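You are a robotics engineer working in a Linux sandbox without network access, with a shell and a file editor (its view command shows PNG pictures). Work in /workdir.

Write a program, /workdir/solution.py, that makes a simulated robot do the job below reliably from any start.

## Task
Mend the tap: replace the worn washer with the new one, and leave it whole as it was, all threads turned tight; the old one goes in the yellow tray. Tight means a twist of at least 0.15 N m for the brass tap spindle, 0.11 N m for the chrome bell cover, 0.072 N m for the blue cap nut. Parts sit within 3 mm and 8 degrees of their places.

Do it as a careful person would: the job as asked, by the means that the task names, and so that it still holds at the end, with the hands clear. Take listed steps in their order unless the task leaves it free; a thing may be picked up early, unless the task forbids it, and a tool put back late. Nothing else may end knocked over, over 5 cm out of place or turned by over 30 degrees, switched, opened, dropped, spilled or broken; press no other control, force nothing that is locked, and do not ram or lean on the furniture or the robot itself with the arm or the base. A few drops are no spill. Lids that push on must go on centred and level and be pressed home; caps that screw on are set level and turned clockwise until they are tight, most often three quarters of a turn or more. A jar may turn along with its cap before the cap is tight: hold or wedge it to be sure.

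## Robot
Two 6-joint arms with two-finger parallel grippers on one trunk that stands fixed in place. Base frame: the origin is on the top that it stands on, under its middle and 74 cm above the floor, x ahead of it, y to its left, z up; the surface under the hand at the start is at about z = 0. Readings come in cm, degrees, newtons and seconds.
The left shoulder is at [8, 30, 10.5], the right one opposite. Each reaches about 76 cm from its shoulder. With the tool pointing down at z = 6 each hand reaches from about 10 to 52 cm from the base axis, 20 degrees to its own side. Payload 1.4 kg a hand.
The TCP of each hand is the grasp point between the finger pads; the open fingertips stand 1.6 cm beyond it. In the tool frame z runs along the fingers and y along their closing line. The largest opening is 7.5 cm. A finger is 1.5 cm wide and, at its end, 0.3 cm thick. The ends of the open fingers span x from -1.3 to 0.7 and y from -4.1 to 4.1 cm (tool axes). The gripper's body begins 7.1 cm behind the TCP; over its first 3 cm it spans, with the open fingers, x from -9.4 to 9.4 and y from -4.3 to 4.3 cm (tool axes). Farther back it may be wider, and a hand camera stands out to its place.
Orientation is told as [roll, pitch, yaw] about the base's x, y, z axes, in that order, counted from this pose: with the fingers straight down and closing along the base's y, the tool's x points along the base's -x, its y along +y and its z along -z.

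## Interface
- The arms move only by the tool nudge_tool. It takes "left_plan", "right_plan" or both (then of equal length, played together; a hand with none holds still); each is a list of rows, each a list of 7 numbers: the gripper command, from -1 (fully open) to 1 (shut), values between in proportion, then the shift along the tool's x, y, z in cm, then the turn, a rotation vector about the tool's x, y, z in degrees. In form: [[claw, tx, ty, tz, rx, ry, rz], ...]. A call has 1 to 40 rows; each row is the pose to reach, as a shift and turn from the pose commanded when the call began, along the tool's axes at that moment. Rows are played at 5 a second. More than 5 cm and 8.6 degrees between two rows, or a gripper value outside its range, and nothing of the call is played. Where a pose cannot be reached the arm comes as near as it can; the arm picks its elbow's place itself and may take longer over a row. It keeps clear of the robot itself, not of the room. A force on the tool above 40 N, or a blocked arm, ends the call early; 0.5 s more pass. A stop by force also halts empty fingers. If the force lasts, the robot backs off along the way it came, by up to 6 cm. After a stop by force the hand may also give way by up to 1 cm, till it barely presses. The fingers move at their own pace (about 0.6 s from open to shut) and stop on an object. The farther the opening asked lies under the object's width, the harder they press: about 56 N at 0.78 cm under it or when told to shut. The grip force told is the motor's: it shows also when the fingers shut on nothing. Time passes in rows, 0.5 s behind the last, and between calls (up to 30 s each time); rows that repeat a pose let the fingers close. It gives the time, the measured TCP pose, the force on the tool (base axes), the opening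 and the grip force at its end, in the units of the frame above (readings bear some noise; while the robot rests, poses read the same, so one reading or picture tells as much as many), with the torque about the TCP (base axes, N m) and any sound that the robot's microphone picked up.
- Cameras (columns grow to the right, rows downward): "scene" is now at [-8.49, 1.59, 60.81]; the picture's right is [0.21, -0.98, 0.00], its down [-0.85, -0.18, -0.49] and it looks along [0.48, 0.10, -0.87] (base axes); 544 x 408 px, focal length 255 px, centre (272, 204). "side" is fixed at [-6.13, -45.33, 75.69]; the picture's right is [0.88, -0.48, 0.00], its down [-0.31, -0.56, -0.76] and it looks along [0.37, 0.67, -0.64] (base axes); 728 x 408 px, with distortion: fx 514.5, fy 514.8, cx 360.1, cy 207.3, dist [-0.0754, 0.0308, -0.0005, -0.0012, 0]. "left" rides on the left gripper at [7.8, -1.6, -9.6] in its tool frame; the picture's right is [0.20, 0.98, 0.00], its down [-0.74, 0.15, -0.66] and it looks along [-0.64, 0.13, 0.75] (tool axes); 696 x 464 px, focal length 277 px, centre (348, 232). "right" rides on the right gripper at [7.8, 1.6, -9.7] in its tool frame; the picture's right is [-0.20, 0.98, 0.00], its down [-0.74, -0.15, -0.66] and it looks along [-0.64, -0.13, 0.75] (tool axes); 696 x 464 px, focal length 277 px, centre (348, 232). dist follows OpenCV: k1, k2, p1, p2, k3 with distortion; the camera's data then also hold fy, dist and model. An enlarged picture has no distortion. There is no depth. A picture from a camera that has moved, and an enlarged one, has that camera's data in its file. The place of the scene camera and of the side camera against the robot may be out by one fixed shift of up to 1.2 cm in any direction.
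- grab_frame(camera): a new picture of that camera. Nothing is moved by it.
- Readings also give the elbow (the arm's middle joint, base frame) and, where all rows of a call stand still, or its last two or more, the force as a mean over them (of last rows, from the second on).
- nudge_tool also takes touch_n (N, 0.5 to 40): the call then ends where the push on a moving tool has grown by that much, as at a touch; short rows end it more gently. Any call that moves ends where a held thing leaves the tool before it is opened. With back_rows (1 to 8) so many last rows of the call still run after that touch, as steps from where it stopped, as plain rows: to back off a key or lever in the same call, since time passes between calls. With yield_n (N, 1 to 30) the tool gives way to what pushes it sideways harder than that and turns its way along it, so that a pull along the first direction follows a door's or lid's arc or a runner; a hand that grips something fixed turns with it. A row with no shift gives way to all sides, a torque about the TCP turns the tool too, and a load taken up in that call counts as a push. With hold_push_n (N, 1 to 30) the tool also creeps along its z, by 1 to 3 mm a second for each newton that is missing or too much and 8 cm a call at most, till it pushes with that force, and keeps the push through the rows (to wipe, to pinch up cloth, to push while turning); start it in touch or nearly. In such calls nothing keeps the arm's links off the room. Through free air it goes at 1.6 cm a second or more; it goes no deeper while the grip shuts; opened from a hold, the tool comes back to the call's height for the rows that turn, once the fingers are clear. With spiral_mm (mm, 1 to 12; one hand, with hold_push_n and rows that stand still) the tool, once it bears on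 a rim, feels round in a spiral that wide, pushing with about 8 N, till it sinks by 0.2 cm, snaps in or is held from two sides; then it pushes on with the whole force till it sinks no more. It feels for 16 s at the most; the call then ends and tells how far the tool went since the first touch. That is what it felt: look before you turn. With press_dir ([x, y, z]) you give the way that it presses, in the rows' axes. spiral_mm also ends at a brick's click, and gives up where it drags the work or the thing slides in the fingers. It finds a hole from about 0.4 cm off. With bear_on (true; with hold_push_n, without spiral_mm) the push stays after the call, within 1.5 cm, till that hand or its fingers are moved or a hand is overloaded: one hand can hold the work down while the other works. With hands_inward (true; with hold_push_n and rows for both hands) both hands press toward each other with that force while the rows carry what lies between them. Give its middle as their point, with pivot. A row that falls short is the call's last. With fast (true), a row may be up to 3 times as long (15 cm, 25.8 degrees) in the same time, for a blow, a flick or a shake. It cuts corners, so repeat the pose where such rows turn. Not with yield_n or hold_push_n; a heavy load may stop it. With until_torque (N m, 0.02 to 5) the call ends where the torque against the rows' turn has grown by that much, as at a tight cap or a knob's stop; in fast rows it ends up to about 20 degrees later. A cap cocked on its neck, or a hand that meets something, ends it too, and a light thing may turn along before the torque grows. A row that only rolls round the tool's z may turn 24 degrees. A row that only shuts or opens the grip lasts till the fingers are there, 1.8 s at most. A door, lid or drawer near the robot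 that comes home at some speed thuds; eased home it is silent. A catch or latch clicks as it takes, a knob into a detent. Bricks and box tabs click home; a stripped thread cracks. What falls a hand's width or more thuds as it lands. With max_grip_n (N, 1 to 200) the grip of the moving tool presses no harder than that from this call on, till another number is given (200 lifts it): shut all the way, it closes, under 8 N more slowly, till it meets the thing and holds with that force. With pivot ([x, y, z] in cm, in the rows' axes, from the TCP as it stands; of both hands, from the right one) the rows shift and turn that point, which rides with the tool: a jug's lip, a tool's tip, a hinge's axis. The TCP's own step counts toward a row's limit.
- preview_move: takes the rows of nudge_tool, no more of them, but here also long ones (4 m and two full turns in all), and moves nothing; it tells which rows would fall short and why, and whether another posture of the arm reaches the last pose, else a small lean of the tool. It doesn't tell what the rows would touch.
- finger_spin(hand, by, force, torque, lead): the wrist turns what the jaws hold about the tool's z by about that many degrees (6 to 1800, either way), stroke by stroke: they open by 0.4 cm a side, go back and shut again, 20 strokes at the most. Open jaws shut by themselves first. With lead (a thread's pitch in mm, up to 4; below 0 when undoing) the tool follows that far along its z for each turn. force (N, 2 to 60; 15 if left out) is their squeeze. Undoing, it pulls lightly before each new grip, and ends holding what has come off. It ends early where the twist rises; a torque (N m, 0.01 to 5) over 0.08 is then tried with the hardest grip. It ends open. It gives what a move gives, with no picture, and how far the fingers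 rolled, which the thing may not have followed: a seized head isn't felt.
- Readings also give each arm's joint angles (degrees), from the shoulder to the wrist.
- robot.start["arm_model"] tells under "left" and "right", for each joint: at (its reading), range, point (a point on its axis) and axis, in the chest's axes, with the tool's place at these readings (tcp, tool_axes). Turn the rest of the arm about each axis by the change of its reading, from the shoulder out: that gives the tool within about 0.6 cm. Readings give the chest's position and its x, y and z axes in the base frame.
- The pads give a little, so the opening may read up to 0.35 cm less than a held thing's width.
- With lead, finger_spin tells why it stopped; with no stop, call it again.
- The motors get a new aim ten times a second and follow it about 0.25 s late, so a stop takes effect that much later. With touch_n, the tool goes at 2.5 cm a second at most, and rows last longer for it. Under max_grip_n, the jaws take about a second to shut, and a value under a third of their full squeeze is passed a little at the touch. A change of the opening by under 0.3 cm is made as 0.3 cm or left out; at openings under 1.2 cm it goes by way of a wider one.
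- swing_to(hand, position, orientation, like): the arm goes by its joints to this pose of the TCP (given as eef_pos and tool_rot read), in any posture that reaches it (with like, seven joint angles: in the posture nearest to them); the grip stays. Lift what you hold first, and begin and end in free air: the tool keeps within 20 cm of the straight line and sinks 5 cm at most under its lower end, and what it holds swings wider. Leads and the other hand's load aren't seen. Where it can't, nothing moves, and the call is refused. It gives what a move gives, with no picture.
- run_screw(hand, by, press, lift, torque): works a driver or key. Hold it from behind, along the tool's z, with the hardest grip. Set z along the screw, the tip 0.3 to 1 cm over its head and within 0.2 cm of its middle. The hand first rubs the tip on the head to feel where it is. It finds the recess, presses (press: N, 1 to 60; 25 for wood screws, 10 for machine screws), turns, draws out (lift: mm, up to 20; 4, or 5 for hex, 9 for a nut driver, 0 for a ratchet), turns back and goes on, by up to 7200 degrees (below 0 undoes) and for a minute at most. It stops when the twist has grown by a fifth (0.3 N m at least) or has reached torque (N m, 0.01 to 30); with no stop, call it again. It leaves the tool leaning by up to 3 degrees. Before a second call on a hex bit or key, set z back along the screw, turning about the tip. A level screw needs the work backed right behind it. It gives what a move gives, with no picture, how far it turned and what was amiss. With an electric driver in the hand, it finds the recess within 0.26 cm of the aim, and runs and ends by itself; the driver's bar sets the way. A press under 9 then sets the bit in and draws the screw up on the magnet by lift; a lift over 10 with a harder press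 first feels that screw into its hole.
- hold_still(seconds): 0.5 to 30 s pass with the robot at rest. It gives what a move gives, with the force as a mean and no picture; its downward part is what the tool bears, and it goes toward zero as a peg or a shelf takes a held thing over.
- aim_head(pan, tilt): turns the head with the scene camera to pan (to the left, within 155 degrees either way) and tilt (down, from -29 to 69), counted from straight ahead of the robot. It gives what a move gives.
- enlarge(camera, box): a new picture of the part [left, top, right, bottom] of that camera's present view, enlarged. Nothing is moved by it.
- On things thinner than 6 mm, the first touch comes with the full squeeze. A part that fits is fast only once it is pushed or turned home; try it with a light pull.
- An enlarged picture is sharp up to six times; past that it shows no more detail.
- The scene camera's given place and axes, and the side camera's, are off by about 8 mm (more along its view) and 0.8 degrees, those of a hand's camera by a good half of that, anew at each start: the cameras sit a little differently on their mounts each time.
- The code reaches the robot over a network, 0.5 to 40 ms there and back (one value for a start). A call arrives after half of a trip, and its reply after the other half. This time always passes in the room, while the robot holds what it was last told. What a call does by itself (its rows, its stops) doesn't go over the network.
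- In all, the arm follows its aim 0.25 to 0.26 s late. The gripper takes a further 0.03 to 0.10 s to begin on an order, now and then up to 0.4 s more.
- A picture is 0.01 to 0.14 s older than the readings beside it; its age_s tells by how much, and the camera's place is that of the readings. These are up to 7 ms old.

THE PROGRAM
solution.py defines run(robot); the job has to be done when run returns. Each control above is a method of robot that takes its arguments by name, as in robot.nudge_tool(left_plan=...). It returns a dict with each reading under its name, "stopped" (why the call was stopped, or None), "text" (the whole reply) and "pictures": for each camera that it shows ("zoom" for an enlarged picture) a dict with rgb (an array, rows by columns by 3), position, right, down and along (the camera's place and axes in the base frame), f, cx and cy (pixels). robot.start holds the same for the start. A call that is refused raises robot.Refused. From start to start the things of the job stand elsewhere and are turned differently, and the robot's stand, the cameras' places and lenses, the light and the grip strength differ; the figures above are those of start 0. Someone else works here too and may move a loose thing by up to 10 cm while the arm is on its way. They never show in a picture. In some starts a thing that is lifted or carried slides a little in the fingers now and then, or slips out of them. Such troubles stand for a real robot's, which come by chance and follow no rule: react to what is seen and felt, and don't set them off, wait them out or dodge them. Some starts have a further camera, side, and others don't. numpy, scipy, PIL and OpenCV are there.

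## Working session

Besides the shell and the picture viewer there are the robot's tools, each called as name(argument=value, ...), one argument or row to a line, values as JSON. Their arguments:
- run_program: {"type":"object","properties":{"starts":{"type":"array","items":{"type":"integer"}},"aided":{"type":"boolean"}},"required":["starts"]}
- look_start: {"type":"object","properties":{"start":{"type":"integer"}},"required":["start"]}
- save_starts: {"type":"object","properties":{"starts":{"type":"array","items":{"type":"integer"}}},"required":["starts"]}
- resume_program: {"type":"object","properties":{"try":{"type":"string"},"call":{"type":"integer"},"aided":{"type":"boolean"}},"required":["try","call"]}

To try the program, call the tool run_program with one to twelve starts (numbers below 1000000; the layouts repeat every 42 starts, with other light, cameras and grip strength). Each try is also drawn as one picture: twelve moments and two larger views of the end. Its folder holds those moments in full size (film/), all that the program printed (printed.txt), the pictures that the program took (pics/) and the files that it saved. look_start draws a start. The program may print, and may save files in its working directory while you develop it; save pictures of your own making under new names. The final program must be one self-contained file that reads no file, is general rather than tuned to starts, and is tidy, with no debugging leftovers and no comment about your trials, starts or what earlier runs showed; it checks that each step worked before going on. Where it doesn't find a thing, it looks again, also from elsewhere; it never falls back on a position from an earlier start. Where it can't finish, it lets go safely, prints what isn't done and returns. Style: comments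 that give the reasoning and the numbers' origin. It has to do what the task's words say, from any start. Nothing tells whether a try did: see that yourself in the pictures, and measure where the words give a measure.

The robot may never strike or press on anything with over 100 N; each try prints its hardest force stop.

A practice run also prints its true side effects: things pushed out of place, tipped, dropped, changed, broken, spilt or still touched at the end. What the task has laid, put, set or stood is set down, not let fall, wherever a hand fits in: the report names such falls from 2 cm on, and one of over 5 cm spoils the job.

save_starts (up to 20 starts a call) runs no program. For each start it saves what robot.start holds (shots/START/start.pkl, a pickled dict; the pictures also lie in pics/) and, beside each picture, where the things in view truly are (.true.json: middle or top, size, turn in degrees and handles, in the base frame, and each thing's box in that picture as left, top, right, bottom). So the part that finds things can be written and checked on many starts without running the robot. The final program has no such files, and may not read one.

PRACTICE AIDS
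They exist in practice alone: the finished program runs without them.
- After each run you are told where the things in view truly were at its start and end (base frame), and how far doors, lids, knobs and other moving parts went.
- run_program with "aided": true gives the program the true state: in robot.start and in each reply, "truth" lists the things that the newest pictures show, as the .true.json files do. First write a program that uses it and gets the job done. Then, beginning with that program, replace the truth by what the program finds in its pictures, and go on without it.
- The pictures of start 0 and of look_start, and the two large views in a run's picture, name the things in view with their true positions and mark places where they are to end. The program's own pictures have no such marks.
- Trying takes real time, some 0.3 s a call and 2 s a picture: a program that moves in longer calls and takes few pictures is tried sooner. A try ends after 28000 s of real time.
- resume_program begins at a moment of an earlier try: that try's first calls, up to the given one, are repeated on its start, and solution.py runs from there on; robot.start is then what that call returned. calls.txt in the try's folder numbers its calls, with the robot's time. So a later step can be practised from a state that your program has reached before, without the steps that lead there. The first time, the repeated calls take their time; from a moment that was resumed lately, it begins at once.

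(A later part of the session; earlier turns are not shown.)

```bash
cd /workdir && cat src/e_world.py
```

```text
# ------------------------------------------------------------------------------------------- world

@dataclass(eq=False)
class Part:
    """Heights are those of the part's underside above the table, but for the grips."""
    name: str
    shape: Shape
    colour: str
    seat: float            # on the whole tap
    grip: float            # where the pads hold it, above its underside
    width: float           # between the pads there
    opening: float         # of the fingers that come for it
    tilts: tuple = ()      # at which it rests on its side
    waist: float = 0       # where the pads take it when it lies so
    period: float = 0      # turn after which it looks the same; 0 for a round part
    ledges: tuple = ()     # where it may catch on its way onto the tap
    mouth: float = 0       # where its thread starts
    pitch: float = 0
    tight: float = 0
    on_tap: object = None  # its pose in the tap's frame, while it is on there
    pose: object = None    # its pose while it stands or lies loose
    near: object = None    # where to look first when neither is known
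    misses: tuple = ()     # poses in which a close look did not show it

    def lose(self, near):
        self.near, self.on_tap, self.pose = near, None, None

    def rests(self, eye, spot, floor):
        """The poses in which it may rest at that height, if the eye sees its middle in line with spot."""
        standing = [upright(yaw=turn) for turn in self.turns(6)]
        lying = [upright(yaw=yaw) @ frame(R=rot([0, tilt, 0])) for tilt in self.tilts for yaw in range(0, 360, 24)]
        for T in standing + lying:
            middle = apply(T, self.shape.middle)
            height = floor + middle[2] - apply(T, self.shape.cloud)[:, 2].min()
            yield frame(spot + (eye - spot) * (height - spot[2]) / (eye - spot)[2] - middle) @ T

    def ruled_out(self, pose):
        return sum(np.linalg.norm((pose - T)[:3, 3]) < 2 and lies(T) == lies(pose) for T in self.misses) > 1

    def doubt(self, pose, shift):
        """The frame and the sigmas for fitting it near a resting pose."""
        about = upright(apply(pose, self.shape.middle), slope_of(pose))
        if lies(pose):
            return about, [shift, shift, 0.3, 20 if self.period else 0.01, 3, 12]
        tilt = 0.7 + 0.5 * tilt_of(pose)
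        return about, [shift, shift, 0.3, tilt, tilt, 10 if self.period else 0.01]

    def grip_yaw(self, pose, wanted):
        """The hand's yaw nearest to the wanted one that meets two flats, or goes between the arms."""
        return wanted + wrap(yaw_of(pose) + self.period / 2 - wanted, self.period) if self.period else wanted

    def turns(self, count):
        return self.period * (np.arange(count) - count // 2) / count if self.period else [0.0]


WORK = np.array([30.0, 10.0, 0.0])  # the middle of the table that the left arm reaches
PLATE, TRAY = (14.0, 12.5), (12.0, 10.0)
FROM_AFAR = [2, 2, 1, 0.4, 0.4, 6]  # how far the scene camera may be out, in shifts and turns


class World:
    """What is known of the things, and the ways to find out. Places are in the arm's calibrated frame."""

    def __init__(self, robot):
        self.robot, self.arm = robot, Arm(robot)
        self.cap = Part('cap nut', CAP, 'blue', 13.3, 0.75, 2.0, 3.6, (90,), 0.75, mouth=13.79, pitch=0.08, tight=0.072)
        self.handle = Part('handle', HANDLE, 'chrome', 12.1, 0.75, 2.6, 5.0, period=90, ledges=(14.0, 12.95))
        self.bell = Part('bell cover', BELL, 'chrome', 6.2, 1.25, 4.3, 6.0, (90, 112), 1.7,
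                         ledges=(9.3, 8.4, 7.4), mouth=6.66, pitch=0.15, tight=0.11)
        self.spindle = Part('spindle', SPINDLE, 'brass', 6.4, 1.6, 2.37, 4.2, (99,), 5.0,
                            period=60, ledges=(9.0,), mouth=7.02, pitch=0.15, tight=0.15)
        self.worn, self.new = (Part(name, shape, colour, 5.6, 2.65, 0.6, 2.6, (102,), 2.4, ledges=(7.0,))
                               for name, shape, colour in (('worn washer', WORN, 'dark'), ('new washer', NEW, 'red')))
        self.parts = [self.cap, self.handle, self.bell, self.spindle, self.worn, self.new]
        for part in self.parts[:-1]:
            part.on_tap = frame(part.seat * Z)
        self.tap = self.tray = self.leaflet = self.rims = None
        self.square = 0.0  # the yaw of the spindle's square on the tap
        self.held = self.hold = self.span = None  # a part, its pose in the tool's frame, and its width there
        self.goal, self.failed = self.arm.pose(), []  # where the hand last went, and where something then went wrong
        self.told_mount = inverse(self.arm.read()) @ camera_pose(robot.start['pictures']['left'])
        self.mount, self.scene_error = self.told_mount, np.eye(4)
        self.gains = {'scene': View(robot.start['pictures']['scene']).balance(WORK, 18), 'left': 1.0}

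    def stack(self, but=None):
        return alone(HOLDER) + [(p.shape, p.on_tap) for p in self.parts if p.on_tap is not None and p is not but]

    def top(self, but=None):
        return max(T[2, 3] + shape.height for shape, T in self.stack(but))

    def axis(self, height):
        return apply(self.tap, height * Z)

    def carried(self):
        return self.arm.pose() @ self.hold

    def foot(self):
        return apply(inverse(self.tap), self.carried()[:3, 3])[2]

    def things(self, but=None):
        """(shape, pose) of all that is known, apart from one part, or from the 'tap' with all on it."""
        found = [(p.shape, p.pose) for p in self.parts if p.pose is not None and p is not but]
        if self.tap is not None and but != 'tap':
            found += [(shape, self.tap @ T) for shape, T in self.stack(but)]
        if self.leaflet is not None:
            found.append((LEAFLET, self.leaflet))
        if self.held not in (None, but):
            found.append((self.held.shape, self.carried()))
        return found

    def clearance(self, tool, opening, part):
        """How near the hand would come to the other things, and its body to the rims and the robot.

        The table counts as 1.5 cm lower than it is, since its height is felt.
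        """
        body = apply(tool, BODY)
        hand = np.vstack([body] + [apply(T, shape.cloud) for shape, T in self.arm.hand(tool, opening)[:2]])
        others = cKDTree(np.vstack([apply(T, shape.cloud) for shape, T in self.things(part)]))
        rims = np.inf if self.rims is None else self.rims.query(body)[0].min()
        bases, mast = self.arm.radius(np.abs(body)).min() - 8.5, np.linalg.norm(body[:, :2], axis=1).min() - 7
        return min(others.query(hand)[0].min(), rims, bases, mast, body[:, 0].min() - 1, body[:, 2].min() + 1.5)

    def underside(self, tool):
        """The height of the lowest point of the hand and what it holds."""
        load = [apply(self.hold, self.held.shape.cloud)] if self.held else []
        return apply(tool, np.vstack([PAD, BODY, *load]))[:, 2].min()

    def travel(self, goal, opening=None):
        """Up, across at a height that clears the tap and the parts by 2 cm, and down."""
        arm, loose = self.arm, [p.pose[2, 3] + p.shape.height for p in self.parts if p.pose is not None]
        clear = max(self.top(), SPINDLE.height, *loose) + 2.1

        def high(T):
            return arm.reachable(raised(T, max(0.0, clear - self.underside(T))))
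        self.goal = goal
        arm.move(*map(high, arm.sweep(high(arm.aim()), high(goal))), arm.reachable(goal), opening=opening)

    # Pictures.

    def view(self, camera, picture, whole=None):
        arm = self.arm
        if camera == 'scene':
            view = View(picture, self.gains[camera], self.scene_error @ camera_pose(picture), arm.links())
        else:
            tool = arm.corrected(camera_pose(picture) @ inverse(self.told_mount))
            view = View(picture, self.gains[camera], tool @ self.mount, arm.hand(tool, arm.width()))
        view.camera, view.whole = camera, whole or view
        return view

    def look(self, camera='left'):
        return self.view(camera, self.robot.grab_frame(camera=camera)['pictures'][camera])

    def closer(self, view, point, half):
        reply = self.robot.enlarge(camera=view.camera, box=view.whole.box(point, half))
        return self.view(view.camera, reply['pictures']['zoom'], view.whole)

    def overviews(self, near, cameras=('scene', 'left')):
        """Views of the table round a place: from where the arm is, then from others, so that it hides other parts."""
        arm = self.arm
        for turn in (None, 40, -35, 0, 75, -70):
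            if turn is not None:
                bearing = np.clip(arm.bearing(near) + turn, -80, 75)
                self.travel(hand_at(arm.base + 22 * heading(bearing) + 18 * Z, bearing - 0.6 * turn, 10))
            for camera in cameras:
                view = self.look(camera)
                yield self.closer(view, near, 36) if camera == 'scene' else view

    # The tap.

    def find_tap(self):
        """Looks for the green plate, and tries the tap on it all four ways round."""
        for view in self.overviews(WORK):
            for _, plate in find_oblongs(view, 'green', PLATE, WORK, 32):
                close = self.closer(view, plate[:3, 3] + 6 * Z, 12)
                guess = best(Guess(self.stack(), plate @ upright(yaw=turn), plate, FROM_AFAR, self.things('tap'))
                             .search([close], 40, 2) for turn in (0, 90, 180, 270))
                log('find_tap', guess, [close])  #D
                if guess.quality > 0.6:
                    self.tap = upright(guess.pose[:3, 3] * [1, 1, 0], yaw_of(guess.pose))
                    return
        raise GiveUp('the tap is nowhere to be seen')

    def align_scene(self):
        """Corrects the scene camera's pose, so that it shows the tap where the hand camera does."""
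        for view in self.overviews(self.axis(0), ['scene']):
            close = self.closer(view, self.axis(6), 12)
            guess = Guess(self.stack(), self.tap, self.tap, FROM_AFAR).search([close], 70)
            log('scene', guess, [close])  #D
            if guess.quality > 0.6:
                error = self.tap @ inverse(guess.pose)
                self.scene_error = error @ self.scene_error
                self.leaflet = None if self.leaflet is None else error @ self.leaflet
                return
        raise TapMoved('the scene camera does not show the tap')

    def see_tap(self, height):
        """Refits the tap. Gives the views: the whole picture, and a close one of that height."""
        wide, first = self.look(), upright(self.tap[:3, 3], yaw_of(self.tap))
        guess = Guess(self.stack(), first, frame(self.axis(8)), [1.5, 1.5, 0.3, 0.5, 0.5, 5], self.things('tap'))
        if guess.search([wide], 25).quality < 0.4:
            log('tap lost', guess, [wide])  #D
            raise TapMoved('the tap is not where it was')
        views = [wide, self.closer(wide, apply(guess.pose, height * Z), 3.5)]
        self.tap = guess.fit(views, (6, 4, 3)).pose
        log('tap', guess, views)  #D
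        return views

    def survey(self):
        """Calibrates the hand camera's mount and the joints' offsets from four views of the tap."""
        arm, seen = self.arm, []
        for back, height, turn in ((6, 18.5, 0), (2, 18, -50), (2, 18, 50), (7, 15, 0)):
            bearing = arm.bearing(self.axis(0))
            self.travel(hand_at(self.axis(height) - back * heading(bearing), bearing + turn, 26), 7.5)
            view = self.look()
            if not seen:
                self.gains['left'] = self.gains['left'] * view.balance(self.axis(0), 13)
                view, tips = self.view('left', view.picture), self.closer(view, apply(arm.pose(), 0.5 * Z), 3.4)
            guess = best(Guess(self.stack(), self.tap @ upright(yaw=turn), arm.pose(), [1.2] * 3 + [4] * 3)
                         .search([view], 70, 4) for turn in ([0] if seen else [0, 90, 180, 270]))
            log('survey', guess, [view])  #D
            if guess.quality < 0.45:
                raise TapMoved('the hand camera does not show the tap')
            seen.append((view, arm.joints(arm.read()), inverse(guess.pose) @ view.pose))
            self.tap = upright(apply(guess.pose, 10 * Z) * [1, 1, 0], yaw_of(guess.pose))
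        self.find_fingers([view for view, _, _ in seen] + [tips])

        def misfit(x):  # a view is good to 0.1 cm and 0.35 degrees; the offsets are a few degrees
            tap = upright([x[6], x[7], 0], x[8])
            return np.concatenate([gap(arm.chain.tool(q + x[:6]), tap @ camera @ inverse(self.mount))
                                   / ([0.1] * 3 + [0.35] * 3) for _, q, camera in seen] + [x[:6] / 2.5])
        found = least_squares(misfit, np.r_[np.zeros(6), self.axis(0)[:2], yaw_of(self.tap)], loss='soft_l1', f_scale=2)
        note('offsets', found.x, 'cost', found.cost)  #D
        if found.cost > 40:
            raise TapMoved('the views of the tap do not agree')
        arm.offsets, self.tap = found.x[:6], upright([*found.x[6:8], 0], found.x[8])

    def find_fingers(self, views):
        """The fingers, 7.5 cm apart, tell where the camera sits on the hand. Its depth is the least sure."""
        views = [View(v.picture, self.gains['left'], self.told_mount, alone(ROOTS)) for v in views]
        fingers, ray = self.arm.hand(np.eye(4), self.arm.width())[:2], unit(PAD - self.told_mount[:3, 3])
        guess = best(Guess(fingers, frame(depth * ray), self.told_mount, [0.35] * 3 + [0.3] * 3)
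                     .search(views[k:] + views[:k], 20, 1) for depth in (-1, -0.5, 0, 0.5, 1) for k in (0, 1))
        log('fingers', guess, views)  #D
        if guess.quality < 0.6:
            raise Mishap('the hand camera does not show the fingertips')
        self.mount = inverse(guess.pose) @ self.told_mount

    # The parts.

    def see_on_tap(self, part, heights, askew=False):
        """Where on the tap the part is, near one of these heights, in the tap's frame; None if it isn't seen."""
        views = self.see_tap(np.mean(heights) + min(part.shape.height / 2 + 1.5, 2.5) - 1)
        play, tilt = (0.3, 8) if askew else (0.1 if part in (self.new, self.worn) else 0.04, 0.5)
        yaw = 0.0 if part.on_tap is None else yaw_of(part.on_tap)
        guesses = [Guess(alone(part.shape), self.tap @ upright(z * Z, yaw + turn), frame(self.axis(z)),
                         [play, play, 0.3, tilt, tilt, 10 if part.period else 0.01], self.things(part))
                   for z in heights for turn in part.turns(3)]
        guess = best(g.search(views, 20) if askew else g.fit(views, (12, 8, 5, 3)) for g in guesses)
        log('on tap', guess, views, part)  #D
        return inverse(self.tap) @ guess.pose if guess.quality > 0.4 else None

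    def see_square(self, view):
        """Finds the turn of the spindle's square. Brass against brass, its edges score 0.7 when met, else 0.45."""
        close, yaws = self.closer(view, self.axis(12.8), 1.5), np.arange(0, 90, 1.5)
        poses = [self.tap @ upright(self.spindle.seat * Z, yaw) for yaw in yaws]
        scores = [Samples(close, alone(SQUARE), T, self.things(), 3).contrast(T, 8) for T in poses]
        self.square = yaws[np.argmax(scores)]
        note('square', self.square, max(scores), np.median(scores))  #D

    def see_held(self, views=None):
        """Refits the held part. It is taken to have slid only if that fits clearly better."""
        part, pose = self.held, self.carried()
        if views is None:
            wide = self.look()
            views = [wide, self.closer(wide, apply(pose, part.shape.middle), 4.5)]
        tool = views[0].pose @ inverse(self.mount)
        about, spin = upright(apply(tool, PAD), yaw_of(tool)), 8 if part.period else 0.01

        def attempt(tip, sigma, span):
            start = about @ frame(R=rot([0, tip, 0])) @ inverse(about) @ tool @ self.hold
            return Guess(alone(part.shape), start, about, sigma, self.things(part)).search(views, span)
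        guess = attempt(0, [0.4, 0.12, 0.4, 1.0, 1.5, spin], 15)
        if guess.quality < 0.75:
            slid = best(attempt(tip, [0.8, 0.12, 0.8, 2.0, 8.0, spin], 25) for tip in (-15, 0, 15))
            note('slid?', guess.quality, slid.quality, slid.x)  #D
            guess = slid if slid.quality > guess.quality + 0.12 else guess
        log('held', guess, views, part)  #D
        if guess.quality > 0.35:
            self.hold = inverse(tool) @ guess.pose

    def see_loose(self, part):
        """Refits a loose part with the hand camera, and tells how far it was off. Its size tells its distance."""
        before, others, middle = part.pose, self.things(part), part.shape.middle

        def refit(poses):
            return best(Guess(alone(part.shape), T, *part.doubt(T, 0.6), others).fit(views, (12, 8, 5, 3, 3)) for T in poses)
        for span in (45, 110):
            wide = self.look()
            rough = Guess(alone(part.shape), before, *part.doubt(before, span / 30), others).search([wide], span).pose
            views = [wide, self.closer(wide, apply(rough, middle), 4.5)]
            ray = unit(apply(rough, middle) - wide.pose[:3, 3])
            guess = refit(frame(depth * span / 75 * ray) @ rough for depth in (0, -1, 1, -2, 2))
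            if part.period or lies(before):
                guess = refit(turned(guess.pose, apply(guess.pose, middle), turn) for turn in (0, -12, 12, -24, 24))
            log('loose', guess, views, part)  #D
            if guess.quality > 0.45:
                part.pose = guess.pose
                return np.linalg.norm(apply(part.pose, middle) - apply(before, middle))
        part.misses += (before,)
        part.lose(before[:3, 3])
        raise Mishap(f'the {part.name} is not where it was')

    def find(self, part):
        """Searches the table for a part: what stands out there is enlarged and tried in each way it can rest."""
        near, others = (self.arm.base + [22, 0, 0] if part.near is None else part.near) * [1, 1, 0], self.things(part)
        for view in self.overviews(near):
            for spot, floor in self.suspects(view, part, near):
                close = self.closer(view, spot, 8)
                guess = best(Guess(alone(part.shape), T, *part.doubt(T, 1.5), others).search([close], 60, 2)
                             for T in part.rests(view.pose[:3, 3], spot, floor))
                shown = close.shows(apply(guess.pose, part.shape.cloud), others).mean()  # a sliver would fit anything
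                log('find', guess, [close], part)  #D
                if guess.quality > 0.55 and shown > 0.7 and not part.ruled_out(guess.pose):
                    part.pose = guess.pose
                    return
        raise GiveUp(f'the {part.name} is nowhere to be seen')

    def suspects(self, view, part, near):
        """What stands out in the part's colour, on the table, a tray or the plate, in reach: (spot, height of the ground)."""
        points, rgb, ground, odd = oddities(view, near, 30, self.things(part))
        like = likeness(rgb, part.colour)
        if part.colour == 'chrome':
            like = 1 - np.max([likeness(rgb, colour) for colour in ('green', 'yellow', 'blue', 'red')], axis=0)
        elif part.colour == 'dark':  # on a dark ground its stem shows better
            like = np.maximum(like, likeness(rgb, 'brass'))
        on_plate = np.all(np.abs(apply(inverse(self.tap), points)[..., :2]) < np.divide(PLATE, 2), axis=2)
        plain = np.max([on_plate] + [likeness(ground, colour) for colour in ('table', 'grey', 'yellow')], axis=0)
        score = cv2.GaussianBlur((np.minimum(odd, 60) * like).astype(np.float32), (0, 0), part.shape.size)
        # The arms' base plates are 7 by 20 cm.
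        robot = np.all(np.abs(np.abs(points) - self.arm.base)[..., :2] < [5, 11.5], axis=2) | (np.linalg.norm(points, axis=2) < 8)
        inside = (self.arm.radius(points) < 63) & ~robot
        score = (score * (plain > 0.3) * inside - 4) * np.exp(-np.linalg.norm(points - near, axis=2) / 20)
        log_view('suspects', view, part, near, self.things(part), [(points[p][:2], round(float(score[p]), 1)) for p in summits(score, 21, 5)])  #D
        # The plate is 1.35 high, and the trays' floors 0.45.
        floor = np.where(on_plate, 1.35, np.where(likeness(ground, 'table') > 0.5, 0.0, 0.45))
        return [(points[p], floor[p]) for p in summits(score, 21, 5)]

    # Places to put things.

    def find_tray(self):
        for view in self.overviews(WORK + [0, -15, 0]):
            for score, tray in find_oblongs(view, 'yellow', TRAY, WORK + [0, -15, 0], 30):
                note('tray', score, tray[:3, 3], yaw_of(tray))  #D
                if score > 0.6:
                    self.tray = tray
                    return
        raise GiveUp('the yellow tray is nowhere to be seen')

    def find_leaflet(self):
        """It is only to be kept clear of. It faces the robot from somewhere beyond the tap."""
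        view = self.look('scene')
        starts = [upright(self.axis(0) + far * heading(yaw), yaw) for far in (14, 22, 30) for yaw in range(-50, 51, 10)]
        guess = best(Guess(alone(LEAFLET), T, T, [8, 8, 1, 0.7, 1, 5], self.things()).search([view], 40) for T in starts)
        log('leaflet', guess, [view])  #D
        self.leaflet = guess.pose if guess.quality > 0.45 else None

    def free_spots(self):
        """Lists of places on the bare table, nearest to the tap first: for each view the roomy ones, then tighter ones."""
        tap, bare = self.axis(0), False
        for view in self.overviews(tap, ['scene']):
            points, rgb, shown = view.from_above(tap, 40, 0, 0.4, self.things())
            bare = bare | (shown & (likeness(cv2.medianBlur(rgb, 3), 'table') > 0.5))
            self.rims = cKDTree(points[~bare] + 1.8 * Z)  # whatever else is there is taken to be as high as a tray
            room = 0.4 * cv2.distanceTransform(np.pad(bare, 1).astype(np.uint8), cv2.DIST_L2, 5)[1:-1, 1:-1]
            # Room to spare: from any rim, the reach's ends, the robot's stand, its mast, the tap and the other parts.
            apart = [(0, 16), (tap, 14)] + [(p.pose[:3, 3], 8) for p in self.parts if p.pose is not None]
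            spare = np.min([room - 5, 13 - np.abs(self.arm.radius(points) - 34), points[..., 0] - 10]
                           + [np.linalg.norm(points - place, axis=2) - least for place, least in apart], axis=0)
            log_map('spots', rgb, bare, spare > 0)  #D
            points, spare = points[::4, ::4], spare[::4, ::4]
            for chosen in (spare > 0, (spare > -2.5) & (spare <= 0)):
                yield sorted(points[chosen], key=lambda p: np.linalg.norm(p - tap))
```

```bash
cd /workdir && sed -n 1,290p src/f_job.py
```

```text
# --------------------------------------------------------------------------------------------- job

SWING = 60  # strokes go from this far on one side of the arm's plane to as far on the other
# Offsets tried in turn where a part catches: along the hand camera's view, where it is least sure, and
# across it. A fit takes in about 0.1 either way.
PECKS = [(0, 0), (-0.13, 0), (0.13, 0), (-0.26, 0), (0.26, 0), (-0.1, 0.12), (-0.1, -0.12), (0.1, 0.12), (0.1, -0.12),
         (-0.4, 0), (0.4, 0)]


class Job(World):
    """The handling. Each step goes on from whatever is known, so it can be tried again after a mishap."""

    def steps(self):
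        off = [self.cap, self.handle, self.bell, self.spindle]
        return ([('look the things over', self.prepare, ())]
                + [(f'take off the {p.name}', self.put_aside, (p,)) for p in off]
                + [('put the worn washer in the yellow tray', self.discard, (self.worn,))]
                + [(f'fit the {p.name}', self.fit, (p,)) for p in [self.new] + off[::-1]]
                + [('take the hand away', self.withdraw, ())])

    def persist(self, step, arguments):
        mishap = None
        for _ in range(8):
            try:
                if mishap:
                    self.recover(mishap)
                return step(*arguments)
            except Mishap as error:
                mishap = error
                print(f'Trying again: {mishap}.')
                mark(self, 'mishap', error)  #D
        raise GiveUp(mishap)

    def recover(self, mishap):
        """Gets the hand into free air, with its part if that is still in the fingers and comes along."""
        arm = self.arm
        self.failed.append(self.goal)
        if self.held and not (self.grips() and self.follows_pull()):
            self.held.lose(self.carried()[:3, 3])
            self.held = None
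        if not self.held:
            arm.grip(max(arm.opening, min(arm.width() + 1.5, 7.5)))
        self.travel(raised(arm.aim(), max(17 - apply(arm.aim(), PAD)[2], 0)))
        arm.trim()
        if isinstance(mishap, TapMoved):
            self.find_tap()

    def prepare(self):
        if self.tap is None:
            self.find_tap()
            self.find_leaflet()
            # The right hand isn't needed, and may stand near the yellow tray: 14 cm to the right it is clear.
            self.robot.nudge_tool(right_plan=[[-1, k, -3.5 * k, 0, 0, 0, 0] for k in (1, 2, 3, 4)])
        self.survey()
        self.align_scene()
        self.find_tray()
        self.find(self.new)
        check(self, self.new)  #D

    def withdraw(self):
        arm = self.arm
        self.travel(hand_at(arm.base + 26 * heading(20) + 19 * Z, 20, 10), 7.5)

    # Gripping and setting down.

    def grips(self):
        return abs(self.arm.width() - self.span) < min(0.5, self.span / 2)

    def slant(self):
        """The lean that the fingers have when the held part is upright."""
        return np.degrees(np.arctan2(-self.hold[0, 2], -self.hold[2, 2]))

    def carrying(self, place, yaw):
        """The hand's pose, with that yaw, that has the held part upright at place."""
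        T = inverse(self.hold)
        return upright(place, yaw - yaw_of(T)) @ T

    def lean_for(self, part):
        """The least lean at which the wrist can do all that the part needs on the tap, with 2 degrees to spare."""
        bearing, low, high = self.arm.bearing(self.axis(0)), part.seat + part.grip, self.top(part) + 1.3 + part.grip
        needs = [(self.axis(z), bearing + turn) for z, turn in ((low + 1.3, -64), (low + 1.3, 64), (high, -46), (high, 46))]
        if part is self.worn:
            needs.append((self.tray_spot() + (part.grip + 1) * Z, self.arm.bearing(self.tray_spot())))
        for lean in range(10, 38, 2):
            if self.arm.reaches(*(hand_at(point, yaw, lean) for point, yaw in needs)):
                break
        return lean + 2

    def shut(self, part, width=None):
        """Grips the part. One that lies may be met at any of its widths."""
        self.arm.grip(0.0, max_grip_n=25)
        self.span = self.arm.width()
        note('closed', part.name, self.span)  #D
        if self.span < 0.3 or abs(self.span - (width or self.span)) > 0.5:
            raise Mishap(f'the fingers missed the {part.name}')

    def grasp(self, part, tool, pose):
        """Comes down round the part from where the hand is, and grips it. Gives its pose in the hand."""
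        arm = self.arm
        arm.move(arm.reachable(raised(tool, apply(arm.aim(), PAD)[2] - apply(tool, PAD)[2])), raised(tool, 0.8), step=2.5)
        arm.settle(tool, step=1.0)
        hold = inverse(arm.pose()) @ pose
        self.shut(part, None if lies(pose) else part.width)
        # The fingers draw it to their middle, and its axis in line with the pads.
        axis = hold[:3, 2]
        nip = apply(hold, apply(inverse(hold), PAD) * Z)
        return frame(nip * [1, 0, 1], rot(np.degrees(np.cross(axis, axis * [1, 0, 1])))) @ frame(-nip) @ hold

    def take(self, part):
        """Gets the part into the hand from wherever it is."""
        if part.on_tap is None and part.pose is None:
            self.seek(part)
        if part.on_tap is None:
            self.pick_up(part)
        else:
            self.take_off(part)
        if not self.grips():
            raise Mishap(f'the {part.name} has slipped')

    def fetch(self, part):
        """Takes the part till it is held as the tap needs it. After a mishap it may have shifted, so it starts afresh."""
        for _ in range(4):
            if self.held:
                self.put_down()
            self.take(part)
            if abs(self.slant()) < 50:
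                self.see_held()
                check(self, part)  #D
                if self.holds_well():
                    return
        raise Mishap(f'the {part.name} does not sit well in the fingers')

    def holds_well(self):
        part = self.held
        off = apply(inverse(self.hold), PAD) - part.grip * Z
        note('hold', off, self.slant(), self.lean_for(part))  #D
        return np.linalg.norm(off) < 0.7 and -4 < self.slant() - self.lean_for(part) < 14

    def seek(self, part):
        """Finds a lost part. If it was lost at the tap, it may be on there: in place, or loose and askew."""
        if part.near is not None and np.linalg.norm((part.near - self.axis(0))[:2]) < 11:
            self.go_over_tap(part)
            T = self.see_on_tap(part, [part.seat, *part.ledges] + [part.mouth] * bool(part.pitch), askew=True)
            if T is not None and tilt_of(T) < 4 and np.hypot(*T[:2, 3]) < 0.3 and T[2, 3] < max(part.seat, part.mouth) + 0.3:
                part.on_tap = upright(T[2, 3] * Z, yaw_of(T))
            elif T is not None:
                part.pose = self.tap @ T
        if part.on_tap is None and part.pose is None:
            self.find(part)

    def go_over_tap(self, part):
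        bearing = self.arm.bearing(self.axis(0))
        height = max(self.top(), part.seat + part.shape.height, 10.2) + 1.8
        self.travel(hand_at(self.axis(height) - 2 * heading(bearing), bearing, self.lean_for(part)), part.opening)

    def take_off(self, part):
        arm = self.arm
        self.go_over_tap(part)
        T = self.see_on_tap(part, [part.on_tap[2, 3]])
        if T is None:
            part.lose(self.axis(0))
            raise Mishap(f'the {part.name} is not seen on the tap')
        part.on_tap = upright(T[2, 3] * Z, yaw_of(T))
        bearing, lean, pose = arm.bearing(self.axis(0)), self.lean_for(part), self.tap @ part.on_tap
        yaw = part.grip_yaw(pose, bearing - SWING + part.period / 2 if part.pitch else bearing)
        hold = self.grasp(part, hand_at(apply(pose, part.grip * Z), yaw, lean), pose)
        if part.pitch:
            hold = self.unscrew(part, lean)
        part.on_tap, self.held, self.hold = None, part, hold
        arm.rise(self.top() + 0.8 - self.foot(), 1.5)
        arm.move(turned(arm.aim(), self.axis(0), wrap(bearing - yaw_of(arm.aim()))))

    def failed_before(self, tool):
        return any(np.linalg.norm(gap(tool, T) / [4, 4, 40, 12, 12, 12]) < 1 for T in self.failed)

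    def approach(self, part, lean):
        """The hand's pose for gripping a loose part: from the side that leaves the most room, or another after a miss."""
        arm, pose = self.arm, part.pose
        centre = apply(pose, (part.waist if lies(pose) and part.waist else part.grip) * Z)
        if lies(pose):  # the fingers turn it into line if they come a little askew
            ways = [(slope_of(pose) + end + turn, lean)
                    for turn in (0, 18, -18) for lean in (10, -10, 25, -25, 38, -38) for end in (0, 180)]
        else:
            ways = [(part.grip_yaw(pose, arm.bearing(centre) + turn), lean)
                    for lean in (lean, -15, 38, -38) for turn in (0, 30, -30, 60, -60, 90, -90)]
        choices = []
        for tool in (hand_at(centre, *way) for way in ways):
            if arm.reaches(tool, raised(tool, 3)):
                room = min(self.clearance(tool, part.opening, part), 1.5)
                choices += [(room - self.failed_before(tool), tool)] * bool(room > 0)
        if not choices:
            raise GiveUp(f'the {part.name} is out of reach')
        return max(choices, key=lambda choice: choice[0])[1]

    def pick_up(self, part):
        """Looks from just above the part, again if it was far off, and takes it."""
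        arm, lean = self.arm, self.lean_for(part)
        tool = self.approach(part, lean)
        for _ in range(3):
            above = apply(part.pose, part.shape.cloud)[:, 2].max() + 2.5 - apply(tool, PAD)[2]
            self.travel(frame(above * Z - heading(yaw_of(tool))) @ tool, part.opening)
            off, before = self.see_loose(part), tool
            tool = self.approach(part, lean)
            if off < 1.2 and np.linalg.norm(gap(tool, before)[3:]) < 20:
                break
        self.hold = self.grasp(part, tool, part.pose)
        self.held, part.pose, part.misses = part, None, ()
        arm.rise(3, 1.5)

    def land(self, tool):
        """Lowers the hand to that pose, and on till the ground bears the part; then takes the push off.

        The joints' friction holds the hand up to 0.6 cm above its aim; 0.9 cm is the ground, pressed with some 5 N.
        """
        arm = self.arm
        arm.move(raised(tool, 0.8), step=2.0)
        arm.trim()
        for _ in range(8):
            arm.move(raised(arm.aim(), -0.55), step=0.3)
            if gap(arm.pose(), arm.aim())[2] > 0.9:
                note('landed', gap(arm.pose(), tool), gap(arm.pose(), arm.aim()))  #D
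                if gap(arm.pose(), tool)[2] < 1.3:
                    return arm.move(raised(arm.pose(), -0.1))
                break
        raise Mishap(f'the {self.held.name} does not come to rest on the ground')

    def release(self, pose):
        """Leaves the held part at that pose, and draws the fingers off it."""
        arm, part = self.arm, self.held
        arm.grip(part.opening)
        self.held, part.pose = None, pose
        arm.rise(pose[2, 3] + part.shape.height + 2.0 - apply(arm.pose(), PAD)[2], 2.0)

    def resting(self, place, yaw, lean):
        """The hand's pose, with the pads over place, in which the held part touches the ground there."""
        tool = hand_at(place, yaw, lean)
        return raised(tool, place[2] - apply(tool @ self.hold, self.held.shape.cloud)[:, 2].min())

    def standing(self, place, yaw):
        """The same with the part upright, or as nearly as the hand's body allows; the part then rights itself.

        At the table the fingers can lean by 36 degrees, and by 5 more for each cm of height.
        """
        most = 36 + 5 * apply(inverse(self.hold), PAD)[2]
        return self.resting(place, yaw, np.clip(self.slant(), -most, most))

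    def site(self, poses):
        """A free place and a yaw at which the hand has room for poses(place, yaw), and to come back."""
        arm, part = self.arm, self.held
        for places in self.free_spots():
            for turn in (0, 60, -60, 118, -118, 30, -30, 90, -90):  # fingers that lean backward need the far turns
                for place in places:
                    yaw = arm.bearing(place) + turn
                    if all(not self.failed_before(T) and self.clearance(T, 7.5, part) > 1.8 and arm.reaches(T, raised(T, 3))
                           for T in poses(place, yaw)):
                        note('site', part.name, place, turn)  #D
                        return place, yaw
        raise GiveUp(f'there is no room for the {part.name}')

    def set_down(self, place, yaw):
        part = self.held
        self.travel(raised(self.standing(place, yaw), 1.5))
        self.see_held()
        self.land(self.standing(place, yaw))
        note('stood', tilt_of(self.carried()), self.slant())  #D
        self.release(righted(self.carried()))
        if abs(self.slant()) < 40:  # else the hand camera looks past it
            self.see_loose(part)
        check(self, part)  #D

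    def lean_grip(self):
        """Lays a part that is held on its side down, and grips it again with the fingers leaning toward its foot.

        Swung over to lean as far the other way, the hand then has it upright.
        """
        arm, part, side = self.arm, self.held, -np.sign(self.slant())

        def poses(place, yaw):
            laid = self.resting(place, yaw, np.clip(side * part.tilts[0] + self.slant(), -40, 40))
            return laid, hand_at(apply(laid, PAD) + 0.15 * Z, yaw, side * 40)
        laid, leaning = poses(*self.site(poses))
        self.travel(raised(laid, 1.5))
        self.land(laid)
        pose, pad = self.carried(), apply(arm.pose(), PAD)
        arm.grip(self.span + 0.7)  # the fingers stay round it, so that it can't roll away
        arm.move(*[frame(pad + 0.15 * Z - T[:3, :3] @ PAD, T[:3, :3]) for T in between(laid, leaning, 9, 7)])
        self.hold = inverse(arm.pose()) @ pose
        self.shut(part)
        arm.rise(3, 1.5)
```

```bash
cd /workdir && sed -n 290,530p src/f_job.py; cat src/z_debug.py; cat dev/x2.py; cat dev/build.py
```

```text
    def put_down(self):
        """Stands the held part on the table."""
        if self.held.tilts and abs(self.slant()) > 64:
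            self.lean_grip()
        self.set_down(*self.site(lambda place, yaw: [self.standing(place, yaw)]))

    def put_aside(self, part):
        if not self.held:
            self.take(part)
        self.put_down()

    def tray_spot(self):
        """1.5 cm to the arm's side of the yellow tray's middle, on its floor."""
        return self.tray[:3, 3] + 0.4 * Z - 1.5 * heading(self.arm.bearing(self.tray[:3, 3]))

    def discard(self, part):
        """Sets the part down in the yellow tray; one that has fallen in there is set down anew."""
        self.fetch(part)
        bearing = self.arm.bearing(self.tray_spot())
        self.travel(self.carrying(self.tray_spot() + 7 * Z - 4 * heading(bearing), bearing))
        found = find_oblongs(self.look(), 'yellow', TRAY, self.tray[:3, 3], 16)
        note('tray', [(s, T[:3, 3] - self.tray[:3, 3]) for s, T in found])  #D
        if not found or found[0][0] < 0.4:
            self.find_tray()
            raise Mishap('the yellow tray is not where it was')
        self.tray = found[0][1]
        self.set_down(self.tray_spot(), bearing)
        if np.any(np.abs(apply(inverse(self.tray), part.pose[:3, 3])[:2]) > np.divide(TRAY, 2) - 1):
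            raise Mishap(f'the {part.name} is not in the yellow tray')

    # Threads. The gripped part counts as on the tap, and its pose there follows the strokes.

    def swing(self):
        return wrap(yaw_of(self.arm.aim()) - self.arm.bearing(self.axis(0)))

    def arc(self, start, by, rise, step):
        n = max(1, int(np.ceil(abs(by) / step - 0.2)))
        return [raised(turned(start, self.axis(0), by * k / n), rise * k / n) for k in range(1, n + 1)]

    def turn(self, part, by, step, **options):
        """Turns the gripped part along its thread; above 0 undoes. Tells whether the torque stopped it."""
        arm, before = self.arm, self.swing()
        rows = self.arc(arm.aim(), by, part.pitch * by / 360, step)
        stopped = arm.play(rows + rows[-1:], 0.0, fast=step > 8, **options)
        by = self.swing() - before
        part.on_tap = upright(part.pitch * by / 360 * Z, by) @ part.on_tap
        if not self.grips():
            raise Mishap(f'the fingers came off the {part.name}')
        return stopped

    def regrip(self, part, way, lean):
        """Lets go, and grips again as many of the hexagon's flats farther that way as the wrist allows."""
        arm = self.arm
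        start = hand_at(self.axis(part.on_tap[2, 3] + part.grip), yaw_of(arm.aim()), lean)
        rows = [arm.aim()] * 2 + self.arc(start, way * 60 * ((SWING + 3 - way * self.swing()) // 60), 0, 20)
        arm.play(rows + rows[-1:] * 3, [part.opening - 0.4] * (len(rows) + 1) + [0.0] * 2, fast=True)

    def follows_pull(self):
        """Of a pull by 0.9 cm the arm's give swallows up to half. A part on its thread follows by 0.1 cm at most."""
        arm, aim = self.arm, self.arm.aim()
        went = arm.rise(0.9)
        if 0.15 < went < 0.4:
            went += arm.rise(0.9)
        note('pull', went)  #D
        if went < 0.4:
            arm.move(aim)
        return went >= 0.4

    def unscrew(self, part, lean):
        """Strokes till the part comes away; gives its pose in the hand."""
        arm = self.arm
        while part.on_tap[2, 3] < part.mouth + 0.4:
            hold = inverse(arm.pose()) @ self.tap @ part.on_tap
            # It is pulled before the fingers let go, from a turn before the thread's end, and 0.05 for the view.
            if part.on_tap[2, 3] > part.mouth - part.pitch - 0.05 and self.follows_pull():
                note('off', part.name, part.on_tap[2, 3])  #D
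                return hold
            if self.swing() > SWING / 2:
                self.regrip(part, -1, lean)
            self.turn(part, SWING - self.swing(), 20)
        raise Mishap(f'the {part.name} does not come off')

    def start_thread(self, part):
        """Presses the part on its thread with some 3 N and turns clockwise, till it holds against a pull."""
        arm = self.arm
        for k, aside in enumerate(PECKS):
            if k or not part.ledges:
                self.align(part.mouth + 0.55, aside)
            arm.move(raised(arm.aim(), part.mouth - 0.45 - self.foot()), step=0.3)
            low = self.foot()  #D
            rows = self.arc(arm.aim(), -SWING - self.swing(), 0, 8)
            arm.play(rows + rows[-1:], until_torque=0.4)
            pose = inverse(self.tap) @ self.carried()
            note('TRY', 'thread', part.name, aside, low, self.foot())  #D
            if not self.follows_pull():
                self.held, part.on_tap = None, upright((part.mouth - part.pitch / 4) * Z, yaw_of(pose))
                return
        raise Mishap(f'the {part.name} does not take its thread')

    def screw_down(self, part):
        """Fast strokes, slow ones for the last turn or so, and short steps once the torque grows."""
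        arm, lean, idle = self.arm, self.lean_for(part), []
        while part.on_tap[2, 3] > part.seat - 0.3:
            self.regrip(part, 1, lean)
            far = part.on_tap[2, 3] > part.seat + 1.1 * part.pitch
            stopped = self.turn(part, -SWING - self.swing(), 20 if far else 7, until_torque=0.5 if far else part.tight + 0.08)
            note('stroke', part.name, part.on_tap[2, 3], stopped, arm.twist(), arm.width(), gap(arm.pose(), arm.aim()))  #D
            if not stopped:
                idle.append(arm.twist())
            elif self.tighten(part, lean, np.median(idle or [0.1])):
                return
        raise Mishap(f'the {part.name} does not get tight')

    def tighten(self, part, lean, idle):
        """The arm twists back after a stop, so the end is made in steps of 4 degrees (0.04 N m), let go under load.

        The reading has a noise of 0.04 N m, on top of the joints' friction: hence 60 % more than is asked, twice.
        """
        arm, goal = self.arm, idle + 1.6 * part.tight + 0.04
        arm.grip(0.0, max_grip_n=45)  # with 25 N the fingers would ride over the hexagon's corners
        for _ in range(16):
            if self.swing() < -SWING:
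                self.regrip(part, 1, lean)
            self.turn(part, -4, 4)
            note('snug', part.name, self.swing(), arm.twist(), goal, arm.width())  #D
            if arm.twist() > goal:
                arm.grip(0.0)
                if arm.twist() > goal - 0.03:
                    return True
        return False

    # Putting parts on.

    def align(self, height, aside):
        """Brings the held part's underside onto the tap's axis at that height, by sight."""
        arm, part = self.arm, self.held
        bearing = arm.bearing(self.axis(0))

        def goal():
            # The handle has to meet the square. The spindle's thread has whole turns: set on square to the
            # tap, it leaves the handle standing as it did. The others get 100 degrees to start their thread.
            yaw = bearing + {self.spindle: SWING - 45, self.bell: SWING - 20, self.cap: SWING - 20}.get(part, 0)
            if part.period:
                wanted = yaw_of(self.tap) + (self.square if part is self.handle else 0)
                yaw += wrap(wanted - yaw_of(self.carrying(0 * Z, yaw) @ self.hold), 90)
            return self.carrying(self.axis(height) + rot(yaw * Z) @ [*aside, 0], yaw)
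        for _ in range(2):
            arm.settle(goal())
            self.see_held(self.see_tap(height + 0.5))
            miss = (goal() @ self.hold - self.carried())[:2, 3]
            note('align', part.name, height, miss)  #D
            if np.linalg.norm(miss) < 0.05:
                return
        arm.settle(goal())

    def feel_past(self, ledge, aligned):
        """Lowers the held part past a ledge with some 4 N. Where it catches, scrubs, then tries a little aside."""
        arm, part = self.arm, self.held
        for aside in PECKS:
            if not aligned:
                self.align(ledge + 0.35, aside)
            arm.move(raised(arm.aim(), ledge - 0.55 - self.foot()), step=0.3)
            note('TRY', part.name, ledge, aside, self.foot())  #D
            if self.foot() > ledge - 0.25:
                # The arm's give and the friction swallow about 0.25 cm of these strokes.
                aim, t = arm.aim(), np.radians(np.linspace(0, 360, 31))
                steps = np.c_[0.45 * np.sin(3 * t), 0.25 * np.sin(t), 0 * t] @ rot(yaw_of(aim) * Z).T
                arm.play([frame(step) @ aim for step in steps])
                note('TRY scrubbed', self.foot())  #D
            if self.foot() < ledge - 0.25:
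                return
            aligned = False
            arm.rise(0.4)
        raise Mishap(f'the {part.name} does not go on')

    def fit(self, part):
        arm = self.arm
        self.fetch(part)
        bearing, above = arm.bearing(self.axis(0)), self.top() + 1.2
        self.travel(self.carrying(self.axis(above), bearing))
        views = self.see_tap(above - 0.5)
        self.see_held(views)
        if part is self.handle:
            self.see_square(views[0])
        arm.move(arm.reachable(self.carrying(self.axis(above), bearing)))
        for k, ledge in enumerate(part.ledges):
            self.feel_past(ledge, k > 0)
        if part.pitch:
            self.start_thread(part)
            self.screw_down(part)
        else:
            arm.move(raised(arm.aim(), part.seat - 0.4 - self.foot()), step=0.3)
            note('seated', self.foot())  #D
            if self.foot() > part.seat + 0.5:
                raise Mishap(f'the {part.name} does not reach its seat')
            self.held, part.on_tap = None, upright(part.seat * Z, yaw_of(inverse(self.tap) @ self.carried()))
        arm.grip(part.opening)
        self.go_over_tap(part)
        T = self.see_on_tap(part, [part.seat])
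        if T is None or abs(T[2, 3] - part.seat) > 0.25:
            raise Mishap(f'the {part.name} is not on its seat')
        part.on_tap = upright(part.seat * Z, yaw_of(T))
        check(self, part)  #D

    def let_go(self):
        """After a failure: lays down what the hand holds, and takes the hand away."""
        self.recover(None)
        if self.held:
            lean = self.slant() if abs(self.slant()) < 40 else 0
            tool = self.resting(*self.site(lambda place, yaw: [self.resting(place, yaw, lean)]), lean)
            self.travel(raised(tool, 1.5))
            self.land(tool)
            self.release(self.carried())
        self.withdraw()


def run(robot):
    job = Job(robot)
    steps = job.steps()
    job, steps = debug_start(job, steps)  #D
    while steps:
        name, step, arguments = steps[0]
        try:
            mark(job, name)  #D
            job.persist(step, arguments)
        except GiveUp as reason:
            print(f'Giving up: {reason}. Not done: {"; ".join(name for name, _, _ in steps)}.')
            note('GAVE UP', reason)  #D
            break
        steps.pop(0)
    else:
        note('DONE')  #D
        return print('The tap is mended.')
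    try:
        job.persist(job.let_go, ())
    except GiveUp as reason:
        print(f'The hand could not be taken clear: {reason}.')


import pickle, io, time, traceback
np.set_printoptions(precision=2, suppress=True, linewidth=220)
LOG, MARKS, NOW, COUNT, TRUTH, AXIS = [], [], [None], [0], {}, [None]
_FILE = open('out.txt', 'w')
SHAPES = dict(HOLDER=HOLDER, CAP=CAP, HANDLE=HANDLE, BELL=BELL, SPINDLE=SPINDLE, SQUARE=SQUARE, NEW=NEW, WORN=WORN, F0=FINGERS[0], F1=FINGERS[1], PALM=PALM, ROOTS=ROOTS, LINK=LINK, LEAFLET=LEAFLET)
NAMES = {id(s): n for n, s in SHAPES.items()}
LONG = {'cap nut': 'blue cap nut', 'handle': 'chrome cross handle', 'bell cover': 'chrome bell cover', 'spindle': 'brass tap spindle', 'worn washer': 'worn washer', 'new washer': 'new washer'}
def now(): return NOW[0].arm.reply['time_s'] if NOW[0] else 0.0
def note(*a):
    line = ' '.join(str(x) for x in [f"{now():6.1f}", *[round(float(x), 2) if isinstance(x, (float, np.floating)) else x for x in a]])
    _FILE.write(line.replace('\n', ' ') + '\n'); _FILE.flush()
def named(group): return [(NAMES[id(s)], T) for s, T in group]
def log(tag, guess, views, part=None):
    note(tag, part.name if part else '', 'q', guess.quality, guess.x)
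    LOG.append(dict(tag=tag, part=part.name if part else '', t=now(), views=[dict(n=v.picture.get('number'), pose=v.pose, gains=v.gains, screens=named(v.screens)) for v in views],
                    group=named(guess.group), first=guess.first, about=guess.about, sigma=guess.sigma, others=named(guess.others), x=guess.x, q=guess.quality))
def log_view(tag, v, part, near, others, what):
    note(tag, part.name, v.camera, what)
    LOG.append(dict(tag=tag, part=part.name, t=now(), views=[dict(n=v.picture.get('number'), pose=v.pose, gains=v.gains, screens=named(v.screens))], near=near, others=named(others)))
def log_map(tag, rgb, a, b):
    im = np.clip(rgb, 0, 255).astype(np.uint8)[:, :, ::-1].copy(); im2 = im.copy(); im2[a == 0] //= 3; im2[b] = (0, 255, 0)
    cv2.imwrite(f'map_{tag}_{now():.0f}.png', np.hstack([im, im2]))
class Counted:
    def __init__(self, robot): self.r = robot; self.start = robot.start; self.Refused = robot.Refused; learn(robot.start)
    def __getattr__(self, name):
        def call(**k):
            reply = getattr(self.r, name)(**k); learn(reply)
            if name in ('grab_frame', 'enlarge'):
                for p in reply['pictures'].values(): p['number'] = COUNT[0]; COUNT[0] += 1
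            if name == 'nudge_tool':
                if reply['stopped']: note('STOP', reply['stopped'][:120])
                for word in ('thud', 'crack', 'click'):
                    if word in reply['text']: note('SOUND', word, reply['time_s'])
            return reply
        return call
def learn(r):
    for t in r.get('truth', []): TRUTH[t['name']] = t
    if AXIS[0] is None and 'blue cap nut' in TRUTH: AXIS[0] = apply(inverse(true_holder()), [*TRUTH['blue cap nut']['centre'][:2], 0])
def true_holder():
    t = TRUTH['tap in its holder']; return upright([*t['centre'][:2], 0], t['yaw'])
def check(job, part):
    t = TRUTH.get(LONG[part.name])
    if t is None or AXIS[0] is None: return
    mine = job.carried() if job.held is part else (part.pose if part.pose is not None else job.tap @ part.on_tap)
    rel = rot([0, 0, yaw_of(job.tap) - job.arm.bearing(mine[:3, 3])])
    a = rel @ apply(inverse(job.tap) @ mine, part.shape.middle); b = rel @ (apply(inverse(true_holder()), t['centre']) - AXIS[0])
    note('   CHECK', part.name, 'err', a - b, 'true', b, 'tilt', tilt_of(mine), t['tilt'], 'at', t['centre'], 'yaw', wrap(yaw_of(mine) - yaw_of(job.tap)), wrap(t['yaw'] - yaw_of(true_holder())))
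class Pack(pickle.Pickler):
    def persistent_id(self, o): return NAMES.get(id(o)) if isinstance(o, Shape) else ('robot' if isinstance(o, Counted) else ('class:' + o.__name__ if isinstance(o, type) and o.__name__ in ('Job', 'Arm', 'Chain', 'Part', 'Mishap', 'TapMoved') else None))
    def reducer_override(self, o):
        if type(o).__name__ in ('Job', 'Arm', 'Chain', 'Part'):
            return object.__new__, (type(o),), {k: v for k, v in vars(o).items() if k != 'reply'}
        return NotImplemented
STEP = [0]
def mark(job, name, error=None):
    if error is None: STEP[0] = [n for n, _, _ in job.steps()].index(name)
    note('MARK', len(MARKS), name, error or '')
    b = io.BytesIO(); Pack(b).dump((job, error))
    MARKS.append(dict(name=name, t=now(), step=STEP[0], state=b.getvalue(), axis=AXIS[0]))
    dump()
def dump(): pickle.dump(dict(log=LOG, marks=MARKS), open('log.pkl', 'wb'))
SAVED = None
_Job_init = Job.__init__
def _init(self, robot):
    if SAVED is None: _Job_init(self, robot)
    else: self.robot = robot
Job.__init__ = _init
_steps = Job.steps
Job.steps = lambda self: _steps(self) if hasattr(self, 'arm') else []
def debug_start(job, steps):
    if SAVED is not None:
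        robot = job.robot
        u = pickle.Unpickler(io.BytesIO(SAVED['state']))
        u.persistent_load = lambda k: robot if k == 'robot' else globals()[k[6:]] if k.startswith('class:') else SHAPES[k]
        job, error = u.load(); job.arm.reply = robot.start; AXIS[0] = SAVED['axis']; NOW[0] = job
        steps = job.steps()[SAVED['step']:]
        if error is not None:
            name, step, arguments = steps[0]; first = [error]
            def again(*a):
                if first: job.recover(first.pop())
                return step(*a)
            steps[0] = (name, again, arguments)
    NOW[0] = job
    return job, plan(job, steps)
def plan(job, steps): return steps
_run = run
def run(robot):
    t0 = time.process_time()
    try: _run(Counted(robot))
    except Exception:
        note('CRASH', traceback.format_exc()); print(traceback.format_exc()[-1500:])
    finally: note('cpu', time.process_time() - t0); dump()

# injected drops: the fingers open in mid-carry
import random
_travel = World.travel
DROPS = {}
def plan(job, steps):
    rnd = random.Random(int(abs(job.arm.read()[0, 3]) * 1000))
    def travel(self, goal, opening=None):
        part = self.held
        key = (part and part.name, STEP[0])
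        if part and key not in DROPS and abs(self.slant()) < 50:
            DROPS[key] = rnd.random() < P_DROP
            if DROPS[key]:
                arm = self.arm
                clear = max(self.top(), SPINDLE.height) + 2.1 + part.grip
                start, end = (raised(T, max(0.0, clear - apply(T, PAD)[2])) for T in (arm.aim(), goal))
                poses = [arm.aim()]
                for g in map(arm.reachable, [start, *between(start, end, 7, 15), goal]): poses += between(poses[-1], g, 3.5, 7.0)
                k = rnd.randrange(2, len(poses) - 1)
                arm.play(poses[1:k + 2], [0.0] * (k - 1) + [part.width + 1.5] * 2)
                note('DROPPED', part.name, k, len(poses), self.carried()[:3, 3])
                raise Mishap('injected drop')
        return _travel(self, goal, opening)
    World.travel = travel
    return steps
P_DROP = 0.5
_find = World.find
def find(self, part):
    try: _find(self, part)
    finally:
        t = TRUTH.get(LONG[part.name]); note('   TRUE', part.name, t and (t['centre'], t['tilt'], t['yaw']))
    check(self, part)
World.find = find
"""build.py final | [extra.py] [RUN MARK]"""
import sys,glob,pickle,re,os
D=os.path.dirname(os.path.abspath(__file__))+'/..'
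def source(final=False):
    files=sorted(glob.glob(D+'/src/[a-y]_*.py'))
    s='\n\n\n'.join(open(f).read().strip('\n') for f in files)+'\n'
    if final: return ''.join(l for l in s.splitlines(True) if not l.rstrip().endswith('#D'))
    return s
if __name__=='__main__':
    a=sys.argv[1:]
    if a==['final']: out=source(True)
    else:
        out=source()+open(D+'/src/z_debug.py').read()
        if a and a[0].endswith('.py'): out+=open(a.pop(0)).read()
        if a:
            run=glob.glob(f'{D}/runs/{a[0]}')[0]
            m=pickle.load(open(run+'/log.pkl','rb'))['marks'][int(a[1])]
            out+='SAVED=pickle.loads('+repr(pickle.dumps(m))+')\n'
            calls=[l.split() for l in open(run+'/calls.txt') if l[0].isdigit()]
            print(m['name'],m['t'],'resume at',[c for c in calls if abs(float(c[1])-m['t'])<0.06 and c[3]=='nudge_tool'])
    compile(out,'solution.py','exec'); open(D+'/solution.py','w').write(out); print(len(out.splitlines()),'lines')
```

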